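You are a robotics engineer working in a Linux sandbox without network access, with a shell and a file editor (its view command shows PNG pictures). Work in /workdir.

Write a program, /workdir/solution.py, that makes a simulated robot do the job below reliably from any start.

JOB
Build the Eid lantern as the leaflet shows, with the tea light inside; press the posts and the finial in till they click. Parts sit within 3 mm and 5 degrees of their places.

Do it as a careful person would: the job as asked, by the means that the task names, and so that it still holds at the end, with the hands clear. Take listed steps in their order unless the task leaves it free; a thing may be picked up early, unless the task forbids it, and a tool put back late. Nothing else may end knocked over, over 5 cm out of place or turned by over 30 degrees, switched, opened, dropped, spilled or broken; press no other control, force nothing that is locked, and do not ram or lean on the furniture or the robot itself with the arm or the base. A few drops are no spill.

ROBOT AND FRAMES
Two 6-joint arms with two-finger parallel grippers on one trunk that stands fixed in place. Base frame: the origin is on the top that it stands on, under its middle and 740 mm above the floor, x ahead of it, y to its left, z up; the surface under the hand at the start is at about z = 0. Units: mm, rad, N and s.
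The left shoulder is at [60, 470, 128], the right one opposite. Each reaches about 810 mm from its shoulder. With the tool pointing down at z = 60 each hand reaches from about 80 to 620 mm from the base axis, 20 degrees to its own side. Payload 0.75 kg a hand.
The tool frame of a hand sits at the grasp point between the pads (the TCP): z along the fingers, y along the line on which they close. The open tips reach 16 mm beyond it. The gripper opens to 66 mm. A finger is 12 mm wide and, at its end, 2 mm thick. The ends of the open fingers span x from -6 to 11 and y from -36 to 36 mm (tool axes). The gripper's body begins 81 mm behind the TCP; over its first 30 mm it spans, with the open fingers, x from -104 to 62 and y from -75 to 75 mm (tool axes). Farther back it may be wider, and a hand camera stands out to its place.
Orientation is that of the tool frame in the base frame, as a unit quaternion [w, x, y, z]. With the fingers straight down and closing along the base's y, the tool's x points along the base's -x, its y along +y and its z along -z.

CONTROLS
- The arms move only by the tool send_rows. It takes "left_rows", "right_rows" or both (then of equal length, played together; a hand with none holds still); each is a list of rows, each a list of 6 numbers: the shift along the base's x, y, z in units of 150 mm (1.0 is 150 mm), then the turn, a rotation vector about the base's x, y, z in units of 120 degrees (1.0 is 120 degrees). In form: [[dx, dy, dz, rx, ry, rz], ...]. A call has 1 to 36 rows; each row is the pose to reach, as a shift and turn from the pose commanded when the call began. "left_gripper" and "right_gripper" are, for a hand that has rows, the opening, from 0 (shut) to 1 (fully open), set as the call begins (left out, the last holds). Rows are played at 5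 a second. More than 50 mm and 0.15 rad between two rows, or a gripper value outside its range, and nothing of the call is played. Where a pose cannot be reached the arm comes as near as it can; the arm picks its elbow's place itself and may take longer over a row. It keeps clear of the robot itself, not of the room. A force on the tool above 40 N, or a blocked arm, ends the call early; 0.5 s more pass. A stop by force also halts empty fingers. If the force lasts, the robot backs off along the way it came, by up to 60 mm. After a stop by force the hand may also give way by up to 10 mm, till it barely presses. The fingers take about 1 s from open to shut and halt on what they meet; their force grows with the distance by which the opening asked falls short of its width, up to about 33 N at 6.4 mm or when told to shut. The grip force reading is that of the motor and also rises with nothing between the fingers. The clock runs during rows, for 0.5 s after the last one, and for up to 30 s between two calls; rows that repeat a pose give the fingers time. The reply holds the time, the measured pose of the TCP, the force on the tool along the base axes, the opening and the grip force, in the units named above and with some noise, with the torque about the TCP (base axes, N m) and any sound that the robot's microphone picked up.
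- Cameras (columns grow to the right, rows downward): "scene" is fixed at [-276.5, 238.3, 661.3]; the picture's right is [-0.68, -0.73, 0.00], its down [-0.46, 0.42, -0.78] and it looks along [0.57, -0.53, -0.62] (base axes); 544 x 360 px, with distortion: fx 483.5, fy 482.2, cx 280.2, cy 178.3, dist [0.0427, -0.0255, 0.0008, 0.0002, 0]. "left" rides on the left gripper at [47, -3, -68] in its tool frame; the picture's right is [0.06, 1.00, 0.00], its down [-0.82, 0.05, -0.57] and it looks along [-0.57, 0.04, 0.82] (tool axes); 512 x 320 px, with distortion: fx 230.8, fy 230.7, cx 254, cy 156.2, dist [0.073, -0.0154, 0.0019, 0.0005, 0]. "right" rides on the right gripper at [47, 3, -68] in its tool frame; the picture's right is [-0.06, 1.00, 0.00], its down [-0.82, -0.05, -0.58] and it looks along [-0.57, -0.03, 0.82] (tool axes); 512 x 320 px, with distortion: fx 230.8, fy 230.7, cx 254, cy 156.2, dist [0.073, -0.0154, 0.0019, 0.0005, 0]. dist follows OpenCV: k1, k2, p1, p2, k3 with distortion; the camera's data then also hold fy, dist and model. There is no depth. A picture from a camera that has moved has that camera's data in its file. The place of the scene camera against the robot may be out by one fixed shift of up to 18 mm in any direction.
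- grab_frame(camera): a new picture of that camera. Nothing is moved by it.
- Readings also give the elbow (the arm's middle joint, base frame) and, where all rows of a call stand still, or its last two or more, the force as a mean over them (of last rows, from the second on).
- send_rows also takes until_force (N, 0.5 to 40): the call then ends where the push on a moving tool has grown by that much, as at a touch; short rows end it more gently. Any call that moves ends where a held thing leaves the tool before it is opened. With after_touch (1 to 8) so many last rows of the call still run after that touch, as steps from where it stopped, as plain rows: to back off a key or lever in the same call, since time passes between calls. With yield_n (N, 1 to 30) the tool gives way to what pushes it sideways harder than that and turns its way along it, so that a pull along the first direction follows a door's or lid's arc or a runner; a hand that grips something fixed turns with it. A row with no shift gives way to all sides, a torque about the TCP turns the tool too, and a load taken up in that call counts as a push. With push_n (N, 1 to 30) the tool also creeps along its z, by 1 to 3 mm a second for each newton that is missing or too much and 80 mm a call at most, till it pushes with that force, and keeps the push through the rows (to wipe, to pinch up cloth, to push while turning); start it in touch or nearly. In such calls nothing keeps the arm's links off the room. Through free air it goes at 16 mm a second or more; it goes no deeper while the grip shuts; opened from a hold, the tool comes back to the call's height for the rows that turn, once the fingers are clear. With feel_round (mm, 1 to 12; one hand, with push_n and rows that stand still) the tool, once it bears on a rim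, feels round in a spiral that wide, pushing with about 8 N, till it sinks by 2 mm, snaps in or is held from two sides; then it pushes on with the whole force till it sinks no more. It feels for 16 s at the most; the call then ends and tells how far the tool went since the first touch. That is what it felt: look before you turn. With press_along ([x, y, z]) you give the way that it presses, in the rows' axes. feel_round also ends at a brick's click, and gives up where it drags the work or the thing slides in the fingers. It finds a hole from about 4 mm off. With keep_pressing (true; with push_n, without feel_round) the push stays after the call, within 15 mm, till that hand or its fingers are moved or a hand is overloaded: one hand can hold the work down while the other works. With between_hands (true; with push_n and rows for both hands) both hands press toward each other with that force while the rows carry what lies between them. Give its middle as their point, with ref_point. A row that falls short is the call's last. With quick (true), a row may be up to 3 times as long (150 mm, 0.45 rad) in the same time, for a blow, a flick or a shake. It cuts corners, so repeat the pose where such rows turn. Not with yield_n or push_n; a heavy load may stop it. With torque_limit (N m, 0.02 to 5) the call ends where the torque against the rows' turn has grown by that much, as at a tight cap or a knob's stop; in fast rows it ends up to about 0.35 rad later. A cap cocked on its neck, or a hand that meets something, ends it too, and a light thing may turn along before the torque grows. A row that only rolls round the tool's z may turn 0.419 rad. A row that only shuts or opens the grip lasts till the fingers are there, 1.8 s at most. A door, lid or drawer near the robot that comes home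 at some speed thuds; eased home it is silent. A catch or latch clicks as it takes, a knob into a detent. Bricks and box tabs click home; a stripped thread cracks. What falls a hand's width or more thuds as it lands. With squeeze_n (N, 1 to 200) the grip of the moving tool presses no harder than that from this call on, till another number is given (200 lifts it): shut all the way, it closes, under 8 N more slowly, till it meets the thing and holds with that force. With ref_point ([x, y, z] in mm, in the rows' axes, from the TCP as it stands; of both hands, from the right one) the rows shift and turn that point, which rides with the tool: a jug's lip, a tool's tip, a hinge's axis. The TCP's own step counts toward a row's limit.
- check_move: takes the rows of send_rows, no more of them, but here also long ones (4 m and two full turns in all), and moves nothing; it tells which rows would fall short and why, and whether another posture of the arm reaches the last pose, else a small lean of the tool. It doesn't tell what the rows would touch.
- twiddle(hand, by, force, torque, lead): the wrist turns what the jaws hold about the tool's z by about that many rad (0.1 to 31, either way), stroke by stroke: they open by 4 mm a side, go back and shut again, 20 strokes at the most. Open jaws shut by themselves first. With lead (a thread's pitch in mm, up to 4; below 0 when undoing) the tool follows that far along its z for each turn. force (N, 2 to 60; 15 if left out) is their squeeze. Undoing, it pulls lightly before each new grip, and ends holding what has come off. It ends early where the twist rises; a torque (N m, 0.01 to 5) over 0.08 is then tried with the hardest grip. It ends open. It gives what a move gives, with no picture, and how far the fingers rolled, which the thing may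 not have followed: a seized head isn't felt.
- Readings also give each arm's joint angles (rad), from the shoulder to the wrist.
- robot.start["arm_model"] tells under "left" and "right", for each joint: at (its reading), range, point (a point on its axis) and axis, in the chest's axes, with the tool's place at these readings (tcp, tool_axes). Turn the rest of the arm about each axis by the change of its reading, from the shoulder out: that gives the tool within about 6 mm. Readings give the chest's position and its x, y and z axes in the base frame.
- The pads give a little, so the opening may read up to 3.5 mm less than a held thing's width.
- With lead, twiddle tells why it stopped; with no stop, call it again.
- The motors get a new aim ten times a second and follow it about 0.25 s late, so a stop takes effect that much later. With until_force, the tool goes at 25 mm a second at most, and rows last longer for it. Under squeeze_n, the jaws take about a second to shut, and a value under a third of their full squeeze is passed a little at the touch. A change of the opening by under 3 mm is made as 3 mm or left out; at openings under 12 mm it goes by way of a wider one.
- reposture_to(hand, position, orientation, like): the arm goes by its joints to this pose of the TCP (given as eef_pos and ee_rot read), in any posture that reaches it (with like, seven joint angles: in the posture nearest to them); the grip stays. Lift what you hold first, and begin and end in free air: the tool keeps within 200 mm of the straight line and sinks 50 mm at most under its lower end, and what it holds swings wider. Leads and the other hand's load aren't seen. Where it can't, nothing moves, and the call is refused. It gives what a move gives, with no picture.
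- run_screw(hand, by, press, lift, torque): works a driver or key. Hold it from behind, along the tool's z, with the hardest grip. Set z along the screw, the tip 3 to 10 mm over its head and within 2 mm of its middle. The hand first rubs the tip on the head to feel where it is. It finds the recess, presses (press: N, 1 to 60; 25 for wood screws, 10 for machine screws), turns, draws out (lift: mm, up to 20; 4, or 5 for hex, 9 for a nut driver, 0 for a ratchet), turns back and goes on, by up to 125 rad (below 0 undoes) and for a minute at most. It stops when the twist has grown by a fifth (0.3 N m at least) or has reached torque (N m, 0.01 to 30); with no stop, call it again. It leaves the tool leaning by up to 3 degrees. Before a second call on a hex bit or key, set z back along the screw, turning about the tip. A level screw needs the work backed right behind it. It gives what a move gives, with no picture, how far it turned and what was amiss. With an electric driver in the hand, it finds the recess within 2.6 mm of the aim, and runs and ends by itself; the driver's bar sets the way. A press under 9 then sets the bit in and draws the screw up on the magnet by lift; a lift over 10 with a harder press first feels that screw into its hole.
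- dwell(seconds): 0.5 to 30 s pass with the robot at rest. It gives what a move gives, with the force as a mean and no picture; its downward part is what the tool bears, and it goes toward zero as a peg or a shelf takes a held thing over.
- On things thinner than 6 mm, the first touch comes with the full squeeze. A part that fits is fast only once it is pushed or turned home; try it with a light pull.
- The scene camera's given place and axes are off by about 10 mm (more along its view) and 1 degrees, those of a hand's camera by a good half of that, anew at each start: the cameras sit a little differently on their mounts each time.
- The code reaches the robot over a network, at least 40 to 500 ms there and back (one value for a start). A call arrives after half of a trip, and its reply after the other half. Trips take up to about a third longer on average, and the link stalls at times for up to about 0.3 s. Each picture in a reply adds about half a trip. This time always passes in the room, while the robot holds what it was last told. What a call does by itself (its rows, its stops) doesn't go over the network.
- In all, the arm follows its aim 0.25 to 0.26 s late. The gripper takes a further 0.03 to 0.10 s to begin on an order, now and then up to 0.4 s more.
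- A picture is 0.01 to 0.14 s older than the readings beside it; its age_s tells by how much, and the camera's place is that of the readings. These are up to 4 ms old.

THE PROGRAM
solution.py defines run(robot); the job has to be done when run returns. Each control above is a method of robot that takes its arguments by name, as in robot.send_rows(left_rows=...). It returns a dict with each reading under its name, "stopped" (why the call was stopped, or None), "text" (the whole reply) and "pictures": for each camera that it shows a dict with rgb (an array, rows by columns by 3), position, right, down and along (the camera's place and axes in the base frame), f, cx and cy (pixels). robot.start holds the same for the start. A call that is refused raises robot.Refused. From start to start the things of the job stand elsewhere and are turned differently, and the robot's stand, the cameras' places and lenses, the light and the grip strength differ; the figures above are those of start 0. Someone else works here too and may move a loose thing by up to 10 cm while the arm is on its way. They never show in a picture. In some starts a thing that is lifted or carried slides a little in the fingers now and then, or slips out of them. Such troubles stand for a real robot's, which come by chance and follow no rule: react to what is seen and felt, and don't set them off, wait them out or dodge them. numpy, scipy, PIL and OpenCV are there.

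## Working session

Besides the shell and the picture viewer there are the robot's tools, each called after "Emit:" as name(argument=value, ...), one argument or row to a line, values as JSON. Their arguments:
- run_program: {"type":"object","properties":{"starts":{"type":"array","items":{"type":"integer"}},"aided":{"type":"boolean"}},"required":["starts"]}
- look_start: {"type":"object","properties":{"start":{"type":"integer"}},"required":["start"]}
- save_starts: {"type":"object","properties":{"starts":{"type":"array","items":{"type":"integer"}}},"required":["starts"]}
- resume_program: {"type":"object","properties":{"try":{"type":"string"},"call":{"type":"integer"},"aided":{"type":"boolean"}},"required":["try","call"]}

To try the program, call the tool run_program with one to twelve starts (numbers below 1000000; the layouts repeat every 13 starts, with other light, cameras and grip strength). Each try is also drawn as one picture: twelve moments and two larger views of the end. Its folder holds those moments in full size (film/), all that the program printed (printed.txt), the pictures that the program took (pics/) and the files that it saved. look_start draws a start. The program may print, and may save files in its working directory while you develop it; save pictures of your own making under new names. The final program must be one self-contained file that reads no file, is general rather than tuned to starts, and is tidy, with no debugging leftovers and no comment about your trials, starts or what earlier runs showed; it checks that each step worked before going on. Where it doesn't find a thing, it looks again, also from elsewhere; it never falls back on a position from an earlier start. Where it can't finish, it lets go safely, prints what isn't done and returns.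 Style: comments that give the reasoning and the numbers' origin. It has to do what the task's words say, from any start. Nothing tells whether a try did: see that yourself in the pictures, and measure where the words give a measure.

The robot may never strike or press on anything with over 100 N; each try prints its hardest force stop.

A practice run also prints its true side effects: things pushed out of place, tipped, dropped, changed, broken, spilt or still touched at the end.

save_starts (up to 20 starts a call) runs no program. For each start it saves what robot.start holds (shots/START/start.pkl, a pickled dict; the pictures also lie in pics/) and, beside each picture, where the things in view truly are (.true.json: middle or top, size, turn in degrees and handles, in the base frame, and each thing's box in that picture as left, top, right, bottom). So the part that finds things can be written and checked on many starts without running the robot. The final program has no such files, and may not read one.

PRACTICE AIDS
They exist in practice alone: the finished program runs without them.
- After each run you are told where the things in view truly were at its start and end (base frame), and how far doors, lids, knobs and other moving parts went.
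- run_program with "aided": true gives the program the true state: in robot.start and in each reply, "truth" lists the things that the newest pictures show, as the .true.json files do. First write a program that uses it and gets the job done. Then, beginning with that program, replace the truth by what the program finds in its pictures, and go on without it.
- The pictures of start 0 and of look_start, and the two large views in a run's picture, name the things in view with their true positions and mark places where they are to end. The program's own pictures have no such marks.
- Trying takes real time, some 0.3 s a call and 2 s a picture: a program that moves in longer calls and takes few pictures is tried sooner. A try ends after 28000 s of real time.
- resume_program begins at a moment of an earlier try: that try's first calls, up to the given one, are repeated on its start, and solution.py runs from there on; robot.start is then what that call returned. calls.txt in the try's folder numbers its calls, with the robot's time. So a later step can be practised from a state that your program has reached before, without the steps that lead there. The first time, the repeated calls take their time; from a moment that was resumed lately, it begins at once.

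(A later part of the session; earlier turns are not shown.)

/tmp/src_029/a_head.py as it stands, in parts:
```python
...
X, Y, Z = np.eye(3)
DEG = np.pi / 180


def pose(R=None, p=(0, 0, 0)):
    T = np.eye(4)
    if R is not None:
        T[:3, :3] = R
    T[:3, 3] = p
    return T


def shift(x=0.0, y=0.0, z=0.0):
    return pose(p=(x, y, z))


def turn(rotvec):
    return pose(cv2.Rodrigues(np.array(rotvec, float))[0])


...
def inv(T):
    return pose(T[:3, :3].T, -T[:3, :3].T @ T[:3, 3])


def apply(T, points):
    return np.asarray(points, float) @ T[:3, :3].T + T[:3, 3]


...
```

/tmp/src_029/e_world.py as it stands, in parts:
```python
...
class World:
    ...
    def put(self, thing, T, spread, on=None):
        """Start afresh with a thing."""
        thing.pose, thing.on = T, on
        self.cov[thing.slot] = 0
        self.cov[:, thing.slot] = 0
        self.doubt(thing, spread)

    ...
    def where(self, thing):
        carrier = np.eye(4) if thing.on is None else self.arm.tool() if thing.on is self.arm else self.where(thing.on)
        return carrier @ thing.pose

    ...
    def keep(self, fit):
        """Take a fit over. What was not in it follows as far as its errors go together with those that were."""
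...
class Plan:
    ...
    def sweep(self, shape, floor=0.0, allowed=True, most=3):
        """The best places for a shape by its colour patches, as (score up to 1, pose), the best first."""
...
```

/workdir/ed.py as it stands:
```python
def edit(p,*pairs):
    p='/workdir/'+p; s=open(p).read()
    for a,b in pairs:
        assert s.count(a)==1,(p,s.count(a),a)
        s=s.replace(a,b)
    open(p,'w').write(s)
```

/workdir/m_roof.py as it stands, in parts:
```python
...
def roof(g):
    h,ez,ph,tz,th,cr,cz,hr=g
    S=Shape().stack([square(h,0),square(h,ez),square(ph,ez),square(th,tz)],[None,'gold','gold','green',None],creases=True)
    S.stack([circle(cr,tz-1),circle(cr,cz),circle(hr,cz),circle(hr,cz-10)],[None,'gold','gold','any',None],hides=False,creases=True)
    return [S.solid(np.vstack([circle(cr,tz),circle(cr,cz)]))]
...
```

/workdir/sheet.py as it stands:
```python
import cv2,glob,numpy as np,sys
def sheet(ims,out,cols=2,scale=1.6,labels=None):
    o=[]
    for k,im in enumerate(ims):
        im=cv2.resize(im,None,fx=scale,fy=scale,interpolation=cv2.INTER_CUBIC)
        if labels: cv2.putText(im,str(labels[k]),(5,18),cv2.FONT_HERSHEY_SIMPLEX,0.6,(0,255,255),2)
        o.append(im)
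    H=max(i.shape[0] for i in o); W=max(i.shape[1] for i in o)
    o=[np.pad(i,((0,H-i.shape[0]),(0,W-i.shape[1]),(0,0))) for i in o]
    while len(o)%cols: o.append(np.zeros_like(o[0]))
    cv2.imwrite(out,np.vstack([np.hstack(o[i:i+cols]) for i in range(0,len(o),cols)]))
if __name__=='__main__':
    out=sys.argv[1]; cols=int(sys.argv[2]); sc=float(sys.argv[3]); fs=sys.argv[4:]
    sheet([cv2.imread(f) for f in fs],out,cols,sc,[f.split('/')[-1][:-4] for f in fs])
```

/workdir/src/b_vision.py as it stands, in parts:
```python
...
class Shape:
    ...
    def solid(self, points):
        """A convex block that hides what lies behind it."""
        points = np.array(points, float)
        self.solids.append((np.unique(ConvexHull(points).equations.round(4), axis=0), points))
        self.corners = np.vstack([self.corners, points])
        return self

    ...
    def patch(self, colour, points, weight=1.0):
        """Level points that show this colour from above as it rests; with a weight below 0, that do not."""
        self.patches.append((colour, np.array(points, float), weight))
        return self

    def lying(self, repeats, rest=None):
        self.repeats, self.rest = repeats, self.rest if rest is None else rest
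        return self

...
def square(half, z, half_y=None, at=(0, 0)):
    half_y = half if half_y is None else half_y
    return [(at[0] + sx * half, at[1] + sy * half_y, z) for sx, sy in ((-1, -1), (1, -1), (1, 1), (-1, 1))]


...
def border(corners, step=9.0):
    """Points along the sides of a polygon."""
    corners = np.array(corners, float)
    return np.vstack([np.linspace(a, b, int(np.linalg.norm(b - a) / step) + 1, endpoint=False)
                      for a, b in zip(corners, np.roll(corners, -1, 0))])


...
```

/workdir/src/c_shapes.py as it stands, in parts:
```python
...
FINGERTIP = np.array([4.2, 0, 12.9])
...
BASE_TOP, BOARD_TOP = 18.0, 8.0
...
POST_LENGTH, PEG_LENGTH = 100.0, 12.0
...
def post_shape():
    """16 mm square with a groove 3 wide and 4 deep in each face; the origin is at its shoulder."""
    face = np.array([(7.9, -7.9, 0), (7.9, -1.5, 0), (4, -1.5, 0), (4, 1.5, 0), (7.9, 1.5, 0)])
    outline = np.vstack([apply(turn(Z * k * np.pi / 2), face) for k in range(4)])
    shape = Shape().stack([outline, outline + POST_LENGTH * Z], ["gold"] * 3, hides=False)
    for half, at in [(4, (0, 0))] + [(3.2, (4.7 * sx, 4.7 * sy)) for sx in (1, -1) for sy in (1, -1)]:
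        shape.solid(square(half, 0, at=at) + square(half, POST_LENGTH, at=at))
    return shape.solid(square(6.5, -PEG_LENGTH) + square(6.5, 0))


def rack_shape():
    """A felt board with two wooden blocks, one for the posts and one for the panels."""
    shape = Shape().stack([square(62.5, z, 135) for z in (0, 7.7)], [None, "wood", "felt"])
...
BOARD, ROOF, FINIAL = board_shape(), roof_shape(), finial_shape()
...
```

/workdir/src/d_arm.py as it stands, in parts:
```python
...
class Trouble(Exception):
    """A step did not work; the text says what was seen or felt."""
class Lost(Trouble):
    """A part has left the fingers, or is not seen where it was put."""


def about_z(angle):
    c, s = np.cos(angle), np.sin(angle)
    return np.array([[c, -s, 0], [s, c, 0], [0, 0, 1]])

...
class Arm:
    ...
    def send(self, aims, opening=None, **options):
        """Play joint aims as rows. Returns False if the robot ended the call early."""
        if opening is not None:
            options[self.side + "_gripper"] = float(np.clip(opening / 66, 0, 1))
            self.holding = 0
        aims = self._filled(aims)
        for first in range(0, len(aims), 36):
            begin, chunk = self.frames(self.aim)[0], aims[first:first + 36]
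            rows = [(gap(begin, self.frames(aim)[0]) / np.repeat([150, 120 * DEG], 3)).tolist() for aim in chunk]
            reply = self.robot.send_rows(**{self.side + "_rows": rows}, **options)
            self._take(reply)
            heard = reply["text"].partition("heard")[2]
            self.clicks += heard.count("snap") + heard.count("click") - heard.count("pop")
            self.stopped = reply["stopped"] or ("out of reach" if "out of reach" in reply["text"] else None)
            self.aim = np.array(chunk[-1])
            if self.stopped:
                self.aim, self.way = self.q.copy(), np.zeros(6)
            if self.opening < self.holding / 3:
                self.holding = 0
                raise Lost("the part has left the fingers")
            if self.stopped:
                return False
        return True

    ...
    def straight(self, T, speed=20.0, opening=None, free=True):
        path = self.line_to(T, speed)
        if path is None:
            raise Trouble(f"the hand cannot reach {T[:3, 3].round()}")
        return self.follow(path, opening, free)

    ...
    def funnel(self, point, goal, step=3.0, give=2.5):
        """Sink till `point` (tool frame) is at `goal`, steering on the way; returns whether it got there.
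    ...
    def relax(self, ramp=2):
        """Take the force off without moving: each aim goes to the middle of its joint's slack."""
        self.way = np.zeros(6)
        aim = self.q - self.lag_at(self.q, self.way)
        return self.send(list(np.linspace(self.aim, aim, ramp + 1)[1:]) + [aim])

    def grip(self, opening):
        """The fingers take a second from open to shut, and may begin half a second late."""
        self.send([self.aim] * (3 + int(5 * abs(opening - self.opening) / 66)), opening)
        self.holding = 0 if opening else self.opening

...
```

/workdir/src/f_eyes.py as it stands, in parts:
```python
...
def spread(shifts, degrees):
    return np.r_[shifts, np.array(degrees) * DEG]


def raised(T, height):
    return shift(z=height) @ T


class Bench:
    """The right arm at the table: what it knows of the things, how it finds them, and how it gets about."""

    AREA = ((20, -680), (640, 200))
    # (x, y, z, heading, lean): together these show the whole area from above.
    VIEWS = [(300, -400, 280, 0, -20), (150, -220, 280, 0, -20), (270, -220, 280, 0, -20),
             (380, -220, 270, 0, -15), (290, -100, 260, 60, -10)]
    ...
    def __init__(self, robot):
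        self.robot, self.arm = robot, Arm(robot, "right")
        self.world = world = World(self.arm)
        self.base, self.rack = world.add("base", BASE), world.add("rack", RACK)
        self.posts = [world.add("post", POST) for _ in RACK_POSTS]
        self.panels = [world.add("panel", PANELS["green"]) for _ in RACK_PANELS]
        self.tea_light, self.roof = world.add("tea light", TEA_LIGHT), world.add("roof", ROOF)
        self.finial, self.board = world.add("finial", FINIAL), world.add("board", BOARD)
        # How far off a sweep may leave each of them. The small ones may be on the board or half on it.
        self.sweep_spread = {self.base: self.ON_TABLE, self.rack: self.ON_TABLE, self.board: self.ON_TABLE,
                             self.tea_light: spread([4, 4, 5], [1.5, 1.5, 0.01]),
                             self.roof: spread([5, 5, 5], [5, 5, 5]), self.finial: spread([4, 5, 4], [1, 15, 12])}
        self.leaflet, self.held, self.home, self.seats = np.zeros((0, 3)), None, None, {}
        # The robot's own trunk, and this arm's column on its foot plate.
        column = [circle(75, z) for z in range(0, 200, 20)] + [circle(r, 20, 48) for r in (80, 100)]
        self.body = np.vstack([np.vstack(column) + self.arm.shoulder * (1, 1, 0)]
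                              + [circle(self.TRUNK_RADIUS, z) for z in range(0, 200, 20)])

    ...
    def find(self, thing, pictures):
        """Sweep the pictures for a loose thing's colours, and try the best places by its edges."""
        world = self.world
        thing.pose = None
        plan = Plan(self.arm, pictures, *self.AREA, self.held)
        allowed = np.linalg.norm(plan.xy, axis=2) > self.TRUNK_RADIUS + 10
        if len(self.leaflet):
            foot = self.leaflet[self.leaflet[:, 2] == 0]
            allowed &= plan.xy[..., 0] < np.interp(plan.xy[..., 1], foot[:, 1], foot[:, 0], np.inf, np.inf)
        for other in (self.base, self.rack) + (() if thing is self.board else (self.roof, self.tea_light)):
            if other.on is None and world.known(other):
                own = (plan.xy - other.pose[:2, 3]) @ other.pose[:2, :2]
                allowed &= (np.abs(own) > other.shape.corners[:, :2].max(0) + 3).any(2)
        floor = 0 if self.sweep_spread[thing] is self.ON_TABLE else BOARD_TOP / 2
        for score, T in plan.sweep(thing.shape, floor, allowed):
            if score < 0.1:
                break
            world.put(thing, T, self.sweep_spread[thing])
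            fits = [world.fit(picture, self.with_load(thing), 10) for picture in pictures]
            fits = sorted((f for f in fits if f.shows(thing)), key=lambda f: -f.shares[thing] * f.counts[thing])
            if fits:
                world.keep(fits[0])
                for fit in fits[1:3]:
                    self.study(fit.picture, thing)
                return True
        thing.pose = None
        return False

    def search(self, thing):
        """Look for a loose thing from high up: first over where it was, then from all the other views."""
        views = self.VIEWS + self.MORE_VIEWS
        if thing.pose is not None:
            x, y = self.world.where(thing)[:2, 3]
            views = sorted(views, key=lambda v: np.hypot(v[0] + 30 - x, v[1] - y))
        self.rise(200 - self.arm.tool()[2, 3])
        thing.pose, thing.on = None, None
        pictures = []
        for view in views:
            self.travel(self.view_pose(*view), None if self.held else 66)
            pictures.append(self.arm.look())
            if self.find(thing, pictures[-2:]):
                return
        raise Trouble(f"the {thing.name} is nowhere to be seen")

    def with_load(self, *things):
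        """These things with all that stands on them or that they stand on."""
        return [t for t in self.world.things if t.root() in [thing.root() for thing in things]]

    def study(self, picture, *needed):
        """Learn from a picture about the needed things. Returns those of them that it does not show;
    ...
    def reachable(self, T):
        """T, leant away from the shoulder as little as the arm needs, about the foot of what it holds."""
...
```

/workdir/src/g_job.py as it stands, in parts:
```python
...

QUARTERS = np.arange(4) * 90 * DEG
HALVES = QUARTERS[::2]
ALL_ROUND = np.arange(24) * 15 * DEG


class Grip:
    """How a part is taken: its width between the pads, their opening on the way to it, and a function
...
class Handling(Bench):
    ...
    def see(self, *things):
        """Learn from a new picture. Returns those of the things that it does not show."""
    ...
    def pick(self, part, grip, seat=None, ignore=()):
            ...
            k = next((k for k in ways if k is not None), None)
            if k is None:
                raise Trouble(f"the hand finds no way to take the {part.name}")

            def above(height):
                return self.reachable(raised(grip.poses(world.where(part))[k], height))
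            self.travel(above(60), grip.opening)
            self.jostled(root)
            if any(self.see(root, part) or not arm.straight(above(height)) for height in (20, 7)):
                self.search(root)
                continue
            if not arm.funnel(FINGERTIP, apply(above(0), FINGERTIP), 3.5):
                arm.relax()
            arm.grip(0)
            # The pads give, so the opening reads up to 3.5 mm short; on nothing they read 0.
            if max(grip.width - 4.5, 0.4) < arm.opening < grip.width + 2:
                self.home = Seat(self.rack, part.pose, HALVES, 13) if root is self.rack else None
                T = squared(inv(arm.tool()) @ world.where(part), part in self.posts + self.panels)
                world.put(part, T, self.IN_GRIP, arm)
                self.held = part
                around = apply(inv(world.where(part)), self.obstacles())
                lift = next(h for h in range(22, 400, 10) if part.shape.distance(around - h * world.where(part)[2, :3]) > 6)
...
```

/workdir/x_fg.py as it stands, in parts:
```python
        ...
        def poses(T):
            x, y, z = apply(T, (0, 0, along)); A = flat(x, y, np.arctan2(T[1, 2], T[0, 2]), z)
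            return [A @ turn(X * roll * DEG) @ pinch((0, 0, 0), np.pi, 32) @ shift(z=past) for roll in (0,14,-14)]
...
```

```bash
cd /workdir && sed -n 1,62p runs/032_start17/log.txt | cut -c1-160; ls runs/032_start17/pics | tail -30
```

```text
  2    4.1 survey   tool [ 298.9 -400.8  283.6] F [-2.6  0.3 -2.3] o66.0  
  5    8.7 survey   tool [ 149.  -218.8  281.6] F [1.8 2.  2.3] o66.0  
  7   11.4 survey   tool [ 270.3 -221.5  278.2] F [-2.5 -1.9 -1.5] o66.0  
  9   14.1 survey   tool [ 381.7 -219.5  268.5] F [-3.8 -2.5 -2.3] o66.0  
 11   17.8 survey   tool [ 289.3 -100.5  260.5] F [-2.1 -2.7 -2.1] o66.0  
 12   look finial 0.91/76 s2.3   -> tool [ 293.2 -105.8  257.3]
 12   look board 0.92/122 s0.8   -> tool [ 293.  -105.7  258.5]
 12   look board 0.98/59 s0.6   -> tool [ 292.9 -105.7  258.5]
 13   37.5 travel   tool [ 204.3 -488.1   73.5] F [ 2.3  0.  -0.3] o27.0  
 14   look finial 0.85/89 s1.2   -> tool [ 204.1 -488.4   73.6]
 15   40.3 straight tool [ 203.  -487.8   32.6] F [0.3 0.5 1.5] o27.0  
 16   look finial 0.78/138 s2.2   -> tool [ 202.9 -488.    31.6]
 17   42.3 straight tool [ 203.3 -487.8   25.1] F [-2.   1.7 29.6] o25.6  
 18   43.7 inch     tool [ 203.  -488.    25.9] F [ 0.2 -1.7  9.8] o26.3 stopped in row 2 (right hand): the force on the tool passed its limit at 40 N (the read
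 19   45.2 relax    tool [ 202.9 -488.    26.2] F [-2.2 -1.   1.8] o26.7  stops so far: 1, the hardest at 40 N
 20   47.6 grip     tool [ 208.  -487.9   29.7] F [0.4 0.1 6.9] o0.0  stops so far: 1, the hardest at 40 N
 21   49.9 grip     tool [ 207.6 -487.7   28.2] F [-0.1 -0.2  2. ] o27.0  stops so far: 1, the hardest at 40 N
 22   52.5 travel   tool [ 206.2 -490.3   74. ] F [-0.3  0.4 -0.5] o27.0  stops so far: 1, the hardest at 40 N
 23   look finial 0.93/108 s2.5   -> tool [ 206.4 -490.1   74. ]
 24   55.3 straight tool [ 202.6 -492.6   32.1] F [0.1 0.9 1. ] o27.0  stops so far: 1, the hardest at 40 N
 25   look finial 0.75/140 s0.8   -> tool [ 202.5 -493.2   32.1]
 26   57.3 straight tool [ 201.7 -492.8   21.4] F [-0.7 -2.4 15.1] o26.7  stops so far: 1, the hardest at 40 N
 27   58.5 inch     tool [ 201.7 -492.8   20.6] F [-1.1 -2.5 31.5] o26.7  stops so far: 1, the hardest at 40 N
 28   60.0 relax    tool [ 201.8 -492.5   21.5] F [-2.3 -1.7  6.7] o26.7  stops so far: 1, the hardest at 40 N
 29   62.1 grip     tool [ 203.2 -491.4   21.5] F [-1.4  0.7  2.5] o15.9  stops so far: 1, the hardest at 40 N
 30   64.5 straight held [-285.04   68.62   38.2 ] [ 83.94 -41.28 -32.97] F [ 0.7  1.6 -2.2] o15.9  stops so far: 1, the hardest at 40 N
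 31   67.5 travel   held [-278.41  -45.04   41.67] [91.96  1.22  1.88] F [-2.5 -0.4 -0.5] o15.9  stops so far: 1, the hardest at 40 N
 32   !! SLIDE finial [ 1.46 -0.38 -1.75  0.89  5.03 -0.49]
 32   look finial 0.82/130 s0.2  grip [ 0.03 -0.01 -0.08  0.07  0.03 -0.01] -> held [-278.91  -44.83   44.09] [97.05  2.33  1.9 ]
 33   70.1 straight held [-277.94  -44.89   25.24] [91.75  1.92  2.42] F [ 3.3 -0.8 -0.7] o15.9  stops so far: 1, the hardest at 40 N
 34   71.5 inch     held [-278.07  -44.23   23.46] [91.53  1.92  2.45] F [ 2.6 -0.7 -0.5] o15.9  stops so far: 1, the hardest at 40 N
 35   72.8 inch     held [-277.85  -44.27   21.77] [91.28  1.92  2.47] F [2.1 0.4 0.5] o15.9  stops so far: 1, the hardest at 40 N
 36   74.0 inch     held [-277.82  -42.48   19.34] [91.16  1.85  2.4 ] F [ 0.6 -0.1  0.1] o15.9  stops so far: 1, the hardest at 40 N
 37   75.3 inch     held [-277.72  -43.83   18.55] [90.94  1.85  2.41] F [-0.5  0.1  0.5] o15.9  stops so far: 1, the hardest at 40 N
 38   76.6 inch     held [-277.52  -44.92   15.29] [90.47  1.85  2.46] F [ 1.8 -0.1  2.3] o15.9  stops so far: 1, the hardest at 40 N
 39   77.9 inch     held [-277.61  -44.92   14.59] [90.47  1.85  2.46] F [ 3.1 -0.8  6.3] o15.9  stops so far: 1, the hardest at 40 N
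 40   79.5 relax    held [-277.27  -44.78   14.78] [90.48  1.7   2.71] F [-2.9  0.1  1.5] o15.9  stops so far: 1, the hardest at 40 N
 41   81.2 grip     held [-276.79  -44.83   14.86] [90.48  1.53  2.67] F [-1.2  0.2  0.2] o26.9  stops so far: 1, the hardest at 40 N
 42   83.3 rise     tool [ 329.1 -473.2   76.2] F [-0.8  0.6 -1.5] o26.9  stops so far: 1, the hardest at 40 N
 43   89.5 travel   tool [ 319.2 -473.3   84.6] F [-0.8  0.2  0.2] o26.9  stops so far: 1, the hardest at 40 N
 44   look finial 0.90/52 s1.8   -> tool [ 319.  -474.    85.3]
 45   92.3 straight tool [ 319.6 -472.6   41.9] F [0.6 0.  0. ] o26.9  stops so far: 1, the hardest at 40 N
 46   look finial 0.83/133 s6.6   -> tool [ 317.9 -473.2   41.9]
 47   94.3 straight tool [ 320.8 -472.2   31.7] F [0.6 0.2 1.2] o26.9  stops so far: 1, the hardest at 40 N
 48   95.6 inch     tool [ 317.1 -472.8   28.9] F [ 1.3 -0.2  1. ] o26.9  stops so far: 1, the hardest at 40 N
 49   96.9 inch     tool [ 317.1 -472.6   27.9] F [-0.3  0.6  6.6] o26.7  stops so far: 1, the hardest at 40 N
 50   98.4 inch     tool [ 317.1 -472.4   27.5] F [ 0.1  1.1 14. ] o26.4  stops so far: 1, the hardest at 40 N
 51   99.9 relax    tool [ 317.1 -472.6   28.1] F [-2.  -0.7  2.7] o26.8  stops so far: 1, the hardest at 40 N
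 52  102.0 grip     tool [ 317.2 -472.5   28. ] F [-1.8 -0.5  0.4] o16.4  stops so far: 1, the hardest at 40 N
 53  104.1 straight held [-279.3   -43.61   39.53] [91.42 -2.04  8.55] F [-0.5  0.2 -2.3] o16.4  stops so far: 1, the hardest at 40 N
 54   !! SLIDE finial [ 1.44 -0.19 -1.13  2.72  0.18 -1.85]
 54   look finial 0.86/140 s1.8  grip [ 0.33  0.09 -0.45  0.67  0.32 -0.39] -> held [-279.4   -46.11   40.27] [91.04 -5.01 11.84]
 55   look finial 0.87/141 s1.0  grip [ 0.07  0.02 -0.11  0.27  0.08 -0.15] -> held [-279.28  -46.41   40.67] [90.95 -5.25 12.1 ]
 56  107.5 straight held [-279.81  -45.75   51.86] [91.61 -5.16 12.  ] F [-0.2  0.8 -2. ] o16.4  stops so far: 1, the hardest at 40 N
 57  108.7 straight held [-279.48  -46.18   39.26] [91.1  -5.13 12.09] F [ 0.4 -0.1  1. ] o16.4  stops so far: 1, the hardest at 40 N
 58  110.0 straight held [-278.94  -48.21   51.87] [91.56 -5.16 11.71] F [-0.4 -0.2 -2.3] o16.4  stops so far: 1, the hardest at 40 N
 59  111.3 straight held [-278.64  -46.93   37.98] [91.09 -5.13 11.79] F [-0.4 -1.2  1.3] o16.4  stops so far: 1, the hardest at 40 N
 60  113.9 travel   held [-278.28  -44.72   42.18] [ 90.46 -21.49 -21.14] F [-2.3 -0.1  0.1] o16.4  stops so far: 1, the hardest at 40 N
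 61   look finial 0.71/142 s1.0  grip [ 0.14  0.03 -0.2   0.14  0.08 -0.05] -> held [-278.98  -44.68   42.51] [ 90.31 -21.6  -21.1 ]
 62  116.7 straight held [-279.26  -44.32   25.42] [ 90.64 -21.74 -21.24] F [-0.5  0.   1. ] o16.4  stops so far: 1, the hardest at 40 N
 63  118.1 inch     held [-278.06  -44.23   23.68] [ 90.52 -22.14 -21.47] F [-0.1 -0.9  1.1] o16.4  stops so far: 1, the hardest at 40 N
 64  119.3 inch     held [-277.88  -44.     20.39] [ 90.53 -22.14 -21.45] F [1.6 0.1 1.8] o16.4  stops so far: 1, the hardest at 40 N
059_right.json
059_right.png
069_right.json
069_right.png
070_right.json
070_right.png
078_right.json
078_right.png
090_right.json
090_right.png
094_right.json
094_right.png
096_right.json
096_right.png
099_right.json
099_right.png
103_right.json
103_right.png
105_right.json
105_right.png
108_right.json
108_right.png
112_right.json
112_right.png
114_right.json
114_right.png
117_right.json
117_right.png
120_right.json
120_right.png
```

View /workdir/runs/032_start17/film.png

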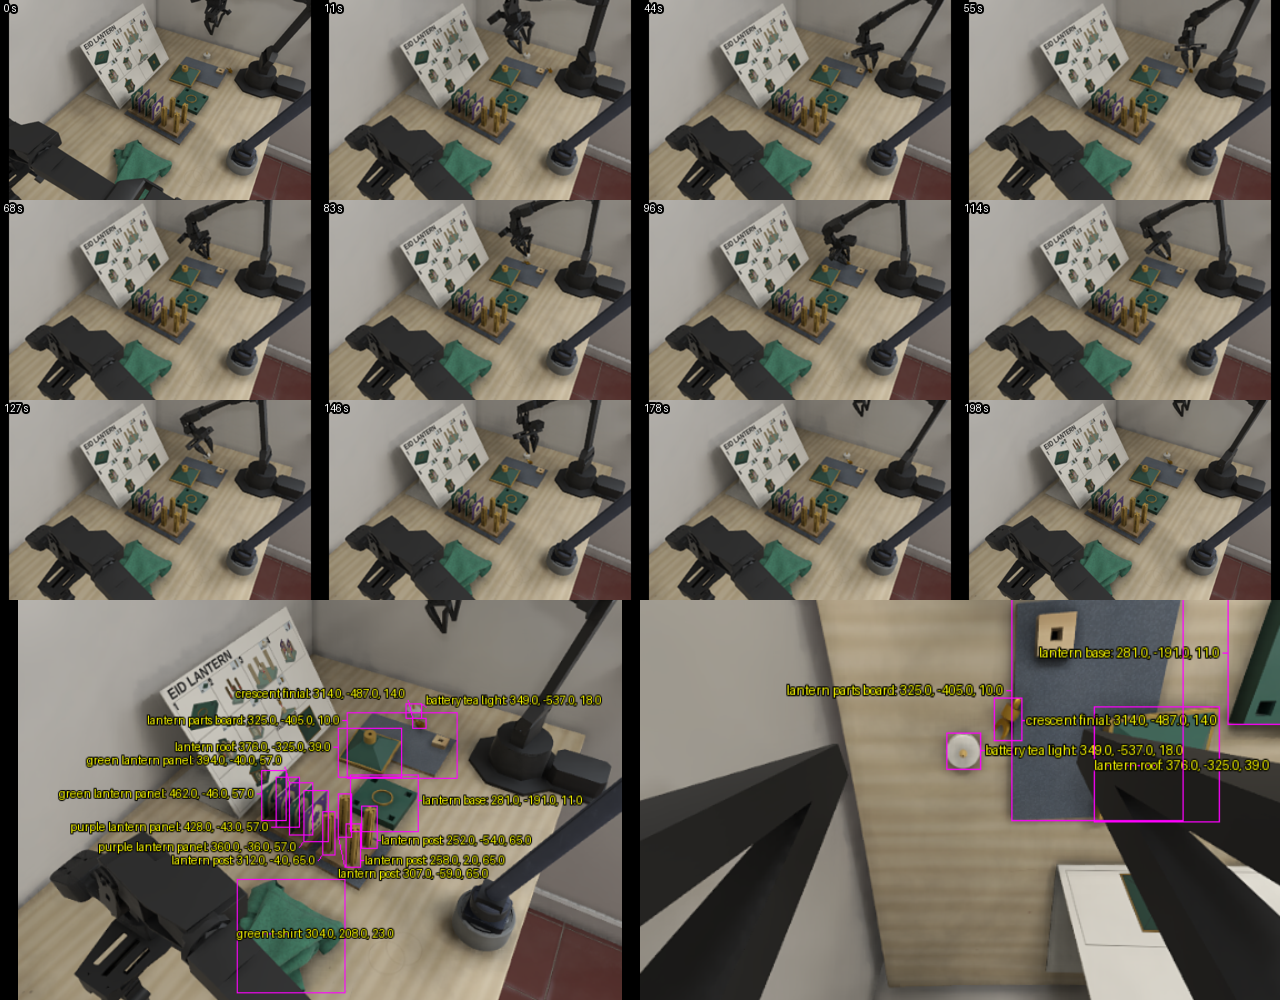

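```bash
cd /workdir && ls runs/032_start17/pics/*.png | head -16 | tr '\n' ' '; sed -n 12,30p runs/032_start17/calls.txt | cut -c1-120; cd runs/032_start17/pics; python3 ../../../sheet.py /tmp/s.png 2 1.3 $(ls *_right.png | sed -n '7,10p')
```

```text
runs/032_start17/pics/000_left.png runs/032_start17/pics/000_right.png runs/032_start17/pics/000_scene.png runs/032_start17/pics/005_right.png runs/032_start17/pics/007_right.png runs/032_start17/pics/010_right.png runs/032_start17/pics/012_right.png runs/032_start17/pics/015_right.png runs/032_start17/pics/018_right.png runs/032_start17/pics/020_right.png runs/032_start17/pics/029_right.png runs/032_start17/pics/032_right.png runs/032_start17/pics/041_right.png runs/032_start17/pics/057_right.png runs/032_start17/pics/059_right.png runs/032_start17/pics/069_right.png 12 18.2 s grab_frame
13 37.5 s send_rows
14 37.9 s grab_frame
15 40.3 s send_rows
16 40.7 s grab_frame
17 42.3 s send_rows
18 43.7 s send_rows
19 45.2 s send_rows
20 47.6 s send_rows
21 49.9 s send_rows
22 52.5 s send_rows
23 53.0 s grab_frame
24 55.3 s send_rows
25 55.7 s grab_frame
26 57.3 s send_rows
27 58.5 s send_rows
28 60.0 s send_rows
29 62.1 s send_rows
30 64.5 s send_rows
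```

View /tmp/s.png

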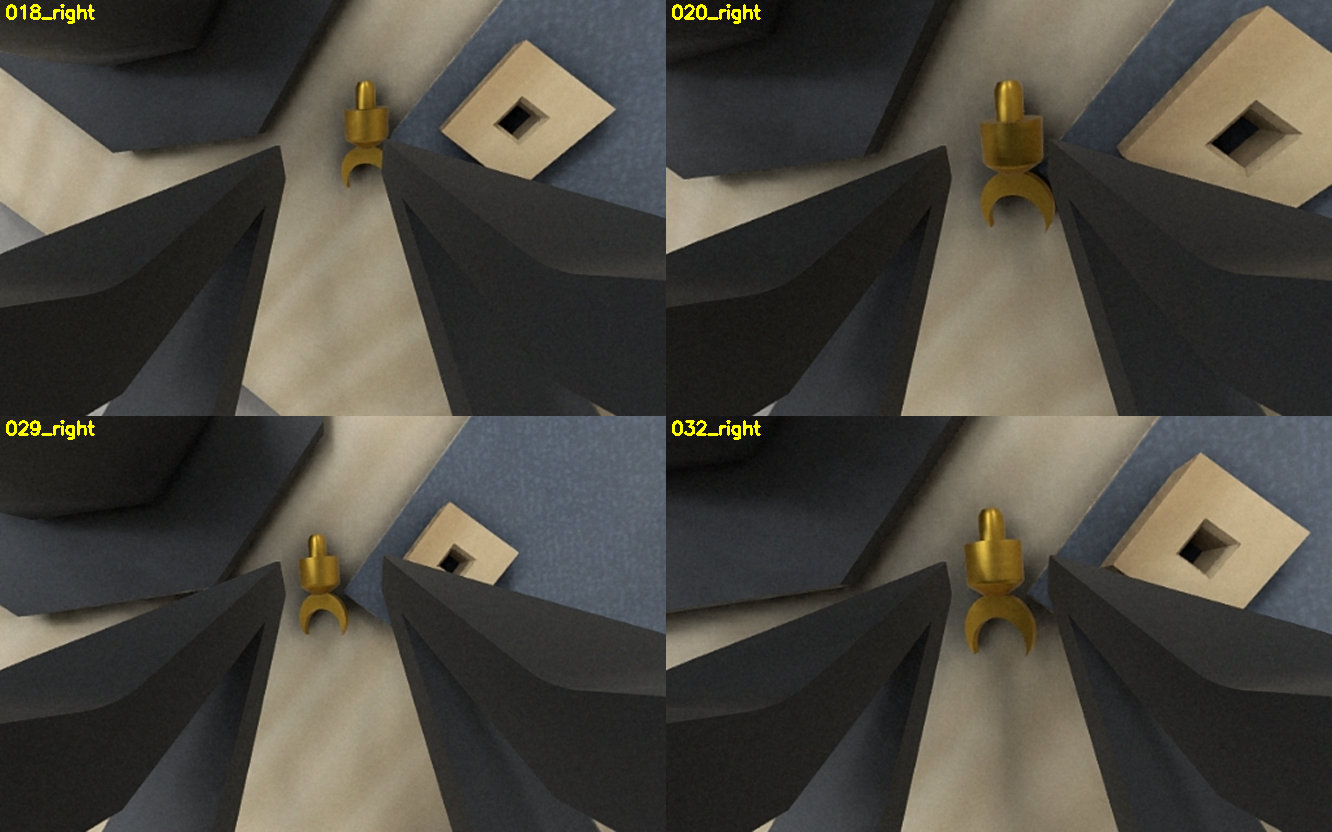

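```bash
cd /workdir && cp -r src /tmp/src_032 && grep -h "MOVED" runs/0{27,28,29,30}_*/log.txt | cut -c1-150; cat ed.py
```

```text
!! MOVED crescent finial [ 169. -261.    9.] -> [  93. -309.    9.] yaw 149.0 tilt 91
!! MOVED battery tea light [ 349. -537.   18.] -> [ 271. -586.   18.] yaw -108.0 tilt 0
!! MOVED lantern base [ 281. -193.   18.] -> [ 303. -192.   11.] yaw 176.0 tilt 0
!! MOVED battery tea light [ 282. -193.   43.] -> [ 303. -192.   36.] yaw 6.0 tilt 0
!! MOVED battery tea light [ 304. -195.   36.] -> [ 299. -196.   43.] yaw 5.0 tilt 7
!! MOVED lantern base [ 301. -196.   18.] -> [ 288. -211.   20.] yaw 173.0 tilt 9
!! MOVED battery tea light [ 299. -196.   43.] -> [ 284. -212.   44.] yaw 3.0 tilt 9
def edit(p,*pairs):
    p='/workdir/'+p; s=open(p).read()
    for a,b in pairs:
        assert s.count(a)==1,(p,s.count(a),a)
        s=s.replace(a,b)
    open(p,'w').write(s)
```

```bash
cd /workdir && cat > /tmp/e1.py <<'EOF'
from ed import edit
edit('src/f_eyes.py',
('''    return shift(z=height) @ T

''','''    return shift(z=height) @ T


def backed(T, height):
    """Raised within the plane between the fingers, so that a rolled hand passes what lies between them."""
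    up = Z - T[2, 1] * T[:3, 1]
    return shift(*up * height / up[2]) @ T

'''))
edit('src/d_arm.py',
('''            reply = self.robot.send_rows(**{self.side + "_rows": rows}, **options)
''','''            try:
                reply = self.robot.send_rows(**{self.side + "_rows": rows}, **options)
            except self.robot.Refused as refusal:
                raise Trouble(f"a move was refused ({refusal})")
'''))
edit('src/g_job.py',
('''                return self.reachable(raised(grip.poses(world.where(part))[k], height))
''','''                return self.reachable(backed(grip.poses(world.where(part))[k], height))
'''),
('''            if any(self.see(root, part) or not arm.straight(above(height)) for height in (20, 7)):
                self.search(root)
                continue
            if not arm.funnel(FINGERTIP, apply(above(0), FINGERTIP), 3.5):
                arm.relax()
''','''            for height in (20, 7):
                missing, idle = self.see(root, part), arm.force[2]
                if missing or not arm.straight(above(height)):
                    break
            if root in missing:
                self.search(root)
                continue
            if missing:
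                raise Lost(f"the {part.name} is not where it was")
            if arm.force[2] > idle + 7 or not arm.funnel(FINGERTIP, apply(above(0), FINGERTIP), 3.5):
                arm.relax()
'''),
)
EOF
python3 /tmp/e1.py; grep -n "MISSING" runs/030*/log.txt | cut -c1-220
```

```text
runs/030_start18/log.txt:135:133   look tea li 0.42/114 s2.5 MISSING ['tea light', 'tea light']  -> tool [ 406.8 -271.8   82.9]
runs/030_start18/log.txt:136:133   look tea li 0.43/114 s2.4 MISSING ['tea light', 'tea light']  -> tool [ 406.8 -271.8   82.9]
runs/030_start18/log.txt:357:340   look finial 0.42/131 s4.2 MISSING ['finial', 'finial']  -> tool [  82.5 -327.1   40.9]
```

```bash
cd /workdir && sed -n '130,146p;340,368p' runs/030_start18/log.txt | cut -c1-170; python3 sheet.py /tmp/s.png 2 0.65 runs/030_start18/fit_133.jpg runs/030_start18/fit_340.jpg
```

```text
129  228.8 relax    held [-43.18 -41.74  18.97] [-0.22 -0.02  0.29] F [ 0.6 -0.2  0.1] o15.2  
130  230.4 relax    held [-42.91 -41.86  18.95] [-0.22  0.15  0.29] F [0.  0.1 0.1] o36.1  
131  232.4 rise     tool [ 302.9 -183.5  151. ] F [ 0.1  0.7 -1.7] o36.1  
== checkpoint 05 call 131 t 232.4
132  235.4 travel   tool [ 406.8 -272.    82.9] F [ 0.7 -0.6  1.1] o62.1  
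133   look tea li 0.42/114 s2.5 MISSING ['tea light', 'tea light']  -> tool [ 406.8 -271.8   82.9]
133   look tea li 0.43/114 s2.4 MISSING ['tea light', 'tea light']  -> tool [ 406.8 -271.8   82.9]
133   !! SEARCH tea light
134  238.7 rise     tool [ 407.2 -271.4  200.5] F [ 0.2 -0.1 -1.8] o62.1  
135  245.0 travel   tool [ 328.8 -299.9  278.9] F [1.9 1.7 0.8] o66.0  
   found tea light [ 405.48 -277.45   -0.86    0.4    -0.41   -0.  ]
137  252.6 travel   tool [ 406.2 -276.1   75.1] F [0.8 1.2 1.6] o62.1  
138   look tea li 0.71/117 s0.7   -> tool [ 406.2 -276.7   75. ]
139  254.5 straight tool [ 405.1 -273.3   37.2] F [ 0.6 -0.7  1.2] o62.1  
140   look tea li 0.62/151 s0.9   -> tool [ 405.2 -273.2   37.1]
141  256.5 straight tool [ 404.7 -274.7   17.9] F [-0.3  0.5  1.5] o62.1  
142  258.8 relax    tool [ 405.2 -274.4   17.6] F [0.8 0.5 0.2] o36.1  
326   look base 1.00/4 post 1.00/28 roof 0.93/269 s0.8   -> tool [ 142.7 -135.6  217.1]
  seated roof [ 0.36 -0.65 -0.39  0.1   0.25 -0.51]
== checkpoint 11 call 326 t 553.7
327  560.2 travel   tool [  87.7 -323.2   76.4] F [0.4 2.3 0.8] o26.9  
328   look finial 0.85/65 s2.0   -> tool [  88.9 -320.9   75.8]
329  562.8 straight tool [  86.3 -326.7   35.2] F [-0.1  1.2  1.2] o26.9  
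330   look finial 0.76/131 s2.9   -> tool [  85.9 -326.3   35.2]
331  564.6 straight tool [  87.5 -325.8   17.3] F [ 1.1  1.  12. ] o26.9  
332  566.4 relax    tool [  87.8 -326.    17.4] F [-0.7 -1.4  6.7] o16.3  
333  568.5 !! LOST finial held [-198.57  175.93   27.94] [ 87.83 -30.21 -28.42] o0.0 stopped in row 6 (right hand): the held thing left the tool; the commanded pose is no
333   !! SEARCH finial
334  571.7 rise     tool [  89.7 -325.5  200.2] F [ 0.  -0.4 -1. ] o0.0  
335  579.2 travel   tool [ 150.9 -217.3  280.6] F [-1.8 -2.5 -1.1] o66.0  
   found finial [  74.53 -336.79   13.55   47.17  106.05  107.67]
337  588.7 travel   tool [  83.  -326.3   82.6] F [ 1.5  3.2 -0.9] o26.9  
338   look finial 0.62/60 s1.7   -> tool [  82.8 -325.    82.3]
339  591.3 straight tool [  82.7 -327.6   40.8] F [-0.1  0.   1.2] o26.9  
340   look finial 0.42/131 s4.2 MISSING ['finial', 'finial']  -> tool [  82.5 -327.1   40.9]
340   look finial 0.75/138 s5.2   -> tool [  81.9 -327.8   41. ]
341  593.4 straight tool [  84.1 -326.9   18.2] F [0.  0.1 2.6] o26.9  
342  595.2 relax    tool [  84.2 -327.    18.2] F [-0.2  0.   1.4] o16.1  
343  597.2 straight held [-200.39  181.81   31.72] [ 90.12 -30.78 -28.5 ] F [ 0.1 -0.6 -1.5] o16.1  
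344  604.7 travel   held [  1.75   1.97 202.38] [ 0.1   0.6  -0.42] F [-0.3 -2.2  0.1] o16.1  
345   look roof 0.63/134 finial 0.58/112 s2.6  grip [ 0.47 -0.72 -0.05  1.89 -3.11  1.24] -> held [  4.54   1.78 203.41] [ 3.35 -1.38  0.83]
346  607.2 straight held [ -0.08  -0.81 191.67] [ 0.04  0.32 -0.7 ] F [-0.1  0.2  1.7] o16.1  
347   look roof 0.64/125 finial 0.56/113 s1.2  grip [-0.07  0.07 -0.24 -0.12 -0.6  -0.14] -> held [  0.39  -0.43 191.76] [ 0.72  0.65 -0.8 ]
348  609.4 inch     held [  1.15  -0.63 189.13] [ 0.57  0.65 -0.58] F [0.1 0.4 2. ] o16.1  
349  610.6 inch     held [  1.13  -0.77 186.4 ] [ 0.54  0.64 -0.59] F [-0.8  0.7  0.2] o16.1  
350  611.8 inch     held [  1.07  -0.9  183.84] [ 0.67  0.6  -0.44] F [-0.1  1.1 -0.7] o16.1  
```

View /tmp/s.png

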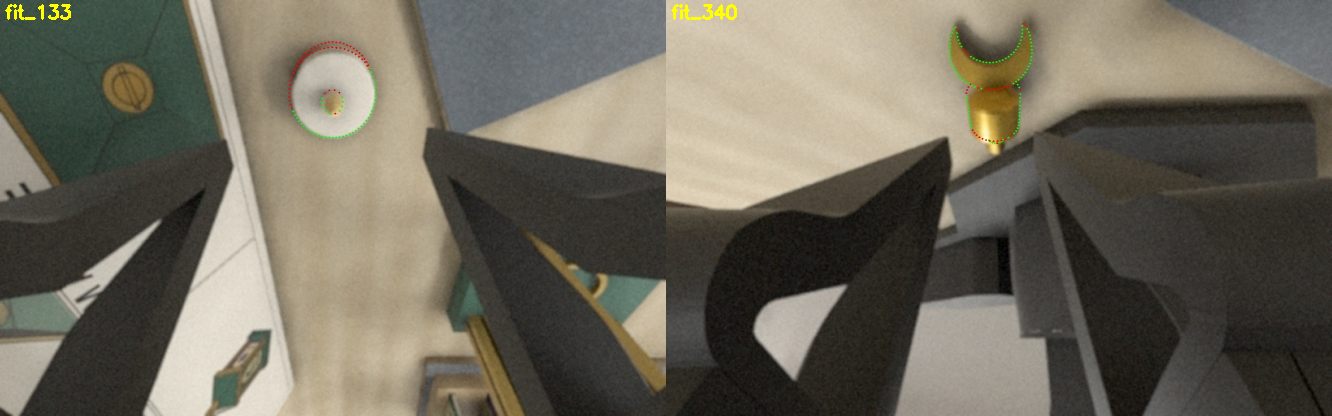

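```bash
cd /workdir && grep -h -B2 "LOST" runs/030*/log.txt | cut -c1-150; grep -h "SLIDE" runs/030*/log.txt | cut -c1-100
```

```text
330  493.3 straight tool [ 341.6 -280.4   27.2] F [-1.  -3.2  9. ] o27.3  
331  495.0 relax    tool [ 340.9 -280.5   26.8] F [-1.6 -0.4  0.3] o16.2  
332  496.6 !! LOST finial held [-121.77  -33.53   36.98] [ 91.12   8.63 -16.41] o0.0 stopped in row 6 (right hand): the held thing left the tool; the 
--
 24   61.2 relax    tool [ 202.  -489.5   19.4] F [1.  1.5 2.3] o16.5  
 25   63.5 straight held [-284.82   69.05   43.44] [ 84.12 -44.71 -22.83] F [-0.5  0.  -1.8] o16.2  
 26   66.8 !! LOST finial held [-278.66  -42.4    43.76] [92.05  2.2   2.13] o0.0 stopped in row 10 (right hand): the held thing left the tool; the co
--
345  611.6 relax    tool [ 314.5 -480.1   29.8] F [-2.2  0.6 -0.1] o16.2  
346  614.0 straight held [-270.37  -33.78   49.07] [ 91.48 -15.94 -27.25] F [ 0.4 -0.2 -2.7] o16.2  
347  617.2 !! LOST finial held [-268.76  -34.12  123.6 ] [ 92.91 -14.94 -28.  ] o0.0 stopped in row 6 (right hand): the held thing left the tool; the 
--
374  670.6 relax    tool [ 304.3 -508.7   18. ] F [ 2.3 -1.5  0.1] o16.4  
375  672.7 straight held [-293.    -26.51   29.96] [84.13 34.17 -3.37] F [-1.  -0.2 -1.8] o16.4  
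376  679.5 !! LOST finial held [-133.86  -63.92  146.57] [ 19.08   9.24 -33.29] o0.0 stopped in row 21 (right hand): the held thing left the tool; the
--
331  564.6 straight tool [  87.5 -325.8   17.3] F [ 1.1  1.  12. ] o26.9  
332  566.4 relax    tool [  87.8 -326.    17.4] F [-0.7 -1.4  6.7] o16.3  
333  568.5 !! LOST finial held [-198.57  175.93   27.94] [ 87.83 -30.21 -28.42] o0.0 stopped in row 6 (right hand): the held thing left the tool; the 
 37   !! SLIDE finial [-2.38 -0.64 -0.42 -0.31 -1.47 -2.49]
158   !! SLIDE tea light [-0.22  0.02  0.13 -0.07 -3.4  -0.36]
352   !! SLIDE finial [-1.72 -0.14 -0.03  0.07 -0.44  1.22]
 21   !! SLIDE finial [ 0.74 -0.09  0.51  3.72 -1.18 -3.92]
139   !! SLIDE tea light [-0.21  0.06  0.01 -0.06 -2.8  -0.45]
143   !! SLIDE tea light [-0.23  0.02  0.1   0.09 -3.07 -0.22]
 38   !! SLIDE finial [-0.07 -0.13 -0.12 -2.86 -2.37  2.23]
359   !! SLIDE finial [ 4.97 -0.26 -1.45  3.13  6.99 -0.14]
157   !! SLIDE purple panel [ 5.63 -0.43  3.68  0.22  3.78  0.1 ]
229   !! SLIDE green panel [ 0.37  0.13 -3.17  0.07 -0.31 -0.09]
168   !! SLIDE tea light [-2.05 -0.14  1.53  0.29 -0.88  0.51]
253   !! SLIDE green panel [ 4.63  0.02  2.74 -0.02  3.5   0.02]
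```

```bash
cd /workdir && cat > /tmp/e2.py <<'EOF'
from ed import edit
edit('src/d_arm.py',
('''    """A part has left the fingers, or is not seen where it was put."""
''','''    """A part has left the fingers, or is not seen where it was put."""


class Gone(Exception):
    """A thing is not found from any view, so there is no use in trying on."""
'''))
edit('src/f_eyes.py',
('''                             self.roof: spread([5, 5, 5], [5, 5, 5]), self.finial: spread([4, 5, 4], [1, 15, 12])}
        self.leaflet, self.held, self.home, self.seats = np.zeros((0, 3)), None, None, {}
''','''                             self.roof: spread([5, 5, 5], [5, 5, 5]), self.finial: spread([4, 5, 4], [1, 15, 12]),
                             **{post: spread([4, 5, 6], [3, 6, 3]) for post in self.posts}}
        self.leaflet, self.held, self.homes, self.seats = np.zeros((0, 3)), None, {}, {}
'''),
('''        world = self.world
        thing.pose = None
        plan =''','''        world = self.world
        thing.pose, thing.on = None, None
        plan ='''),
('''        floor = 0 if self.sweep_spread[thing] is self.ON_TABLE else BOARD_TOP / 2
        for score, T in plan.sweep(thing.shape, floor, allowed):
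            if score < 0.1:
                break
            world.put(thing, T, self.sweep_spread[thing])
            fits = [world.fit(picture, self.with_load(thing), 10) for picture in pictures]
            fits = sorted((f for f in fits if f.shows(thing)), key=lambda f: -f.shares[thing] * f.counts[thing])
            if fits:
                world.keep(fits[0])
                for fit in fits[1:3]:
                    self.study(fit.picture, thing)
                return True
''','''        if self.roof.on is thing:
            # Under its roof, the base is found by way of that.
            places = [(s, T @ inv(self.roof.pose)) for s, T in plan.sweep(ROOF, self.roof.pose[2, 3], allowed)]
        else:
            places = plan.sweep(thing.shape, 0 if self.sweep_spread[thing] is self.ON_TABLE else BOARD_TOP / 2, allowed)
        load = self.with_load(thing)
        for T in [T for score, T in places if score > 0.1]:
            # What has been built on the square base tells its quarter turns apart.
            turns = QUARTERS if thing is self.base and len(load) > 1 else [0]
            a, fits = max(((a, self.try_place(thing, T @ turn(Z * a), pictures)) for a in turns),
                          key=lambda tried: sum(f.shares[t] * f.counts[t] for f in tried[1] for t in load))
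            if fits:
                thing.pose = T @ turn(Z * a)
                world.keep(fits[0])
                for fit in fits[1:3]:
                    self.study(fit.picture, thing)
                return True
'''),
('''    def search(self, thing):
''','''    def try_place(self, thing, T, pictures):
        """The fits that show a thing near T, the best first."""
        self.world.put(thing, T, self.sweep_spread[thing])
        fits = [self.world.fit(picture, self.with_load(thing), 10) for picture in pictures]
        return sorted((f for f in fits if f.shows(thing)), key=lambda f: -f.shares[thing] * f.counts[thing])

    def search(self, thing):
'''),
('''        views = self.VIEWS + self.MORE_VIEWS
        if thing.pose''','''        if thing in self.panels:
            raise Gone(f"the {thing.name} has fallen, and a card that lies flat can't be picked up")
        views = self.VIEWS + self.MORE_VIEWS
        if thing.pose'''),
('''        thing.pose, thing.on = None, None
        pictures = []
''','''        if thing is not self.base:
            thing.pose, thing.on = None, None
        pictures = []
'''),
('''        raise Trouble(f"the {thing.name} is nowhere to be seen")''','''        raise Gone(f"the {thing.name} is nowhere to be seen")'''),
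)
edit('src/a_head.py',
('''DEG = np.pi / 180
''','''DEG = np.pi / 180
QUARTERS = np.arange(4) * 90 * DEG
HALVES = QUARTERS[::2]
ALL_ROUND = np.arange(24) * 15 * DEG
'''))
edit('src/g_job.py',
('''QUARTERS = np.arange(4) * 90 * DEG
HALVES = QUARTERS[::2]
ALL_ROUND = np.arange(24) * 15 * DEG


''',''))
edit('src/c_shapes.py',
('''    return shape.solid(square(6.5, -PEG_LENGTH) + square(6.5, 0))
''','''    shape.solid(square(6.5, -PEG_LENGTH) + square(6.5, 0))
    # Once fallen, it lies along x, with its middle at 0.
    shape.patch("gold", border(square(50, 16, 4))).patch("gold", border(square(64, 8, 16)), -1.5)
    return shape.lying(2 * np.pi, pose(np.array([Y, Z, X]).T, ((PEG_LENGTH - POST_LENGTH) / 2, 0, 7.9)))
'''))
EOF
python3 /tmp/e2.py; grep -n "def search" -A22 src/f_eyes.py
```

```text
161:    def search(self, thing):
162-        """Look for a loose thing from high up: first over where it was, then from all the other views."""
163-        if thing in self.panels:
164-            raise Gone(f"the {thing.name} has fallen, and a card that lies flat can't be picked up")
165-        views = self.VIEWS + self.MORE_VIEWS
166-        if thing.pose is not None:
167-            x, y = self.world.where(thing)[:2, 3]
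168-            views = sorted(views, key=lambda v: np.hypot(v[0] + 30 - x, v[1] - y))
169-        self.rise(200 - self.arm.tool()[2, 3])
170-        if thing is not self.base:
171-            thing.pose, thing.on = None, None
172-        pictures = []
173-        for view in views:
174-            self.travel(self.view_pose(*view), None if self.held else 66)
175-            pictures.append(self.arm.look())
176-            if self.find(thing, pictures[-2:]):
177-                return
178-        raise Gone(f"the {thing.name} is nowhere to be seen")
179-
180-    def with_load(self, *things):
181-        """These things with all that stands on them or that they stand on."""
182-        return [t for t in self.world.things if t.root() in [thing.root() for thing in things]]
183-
```

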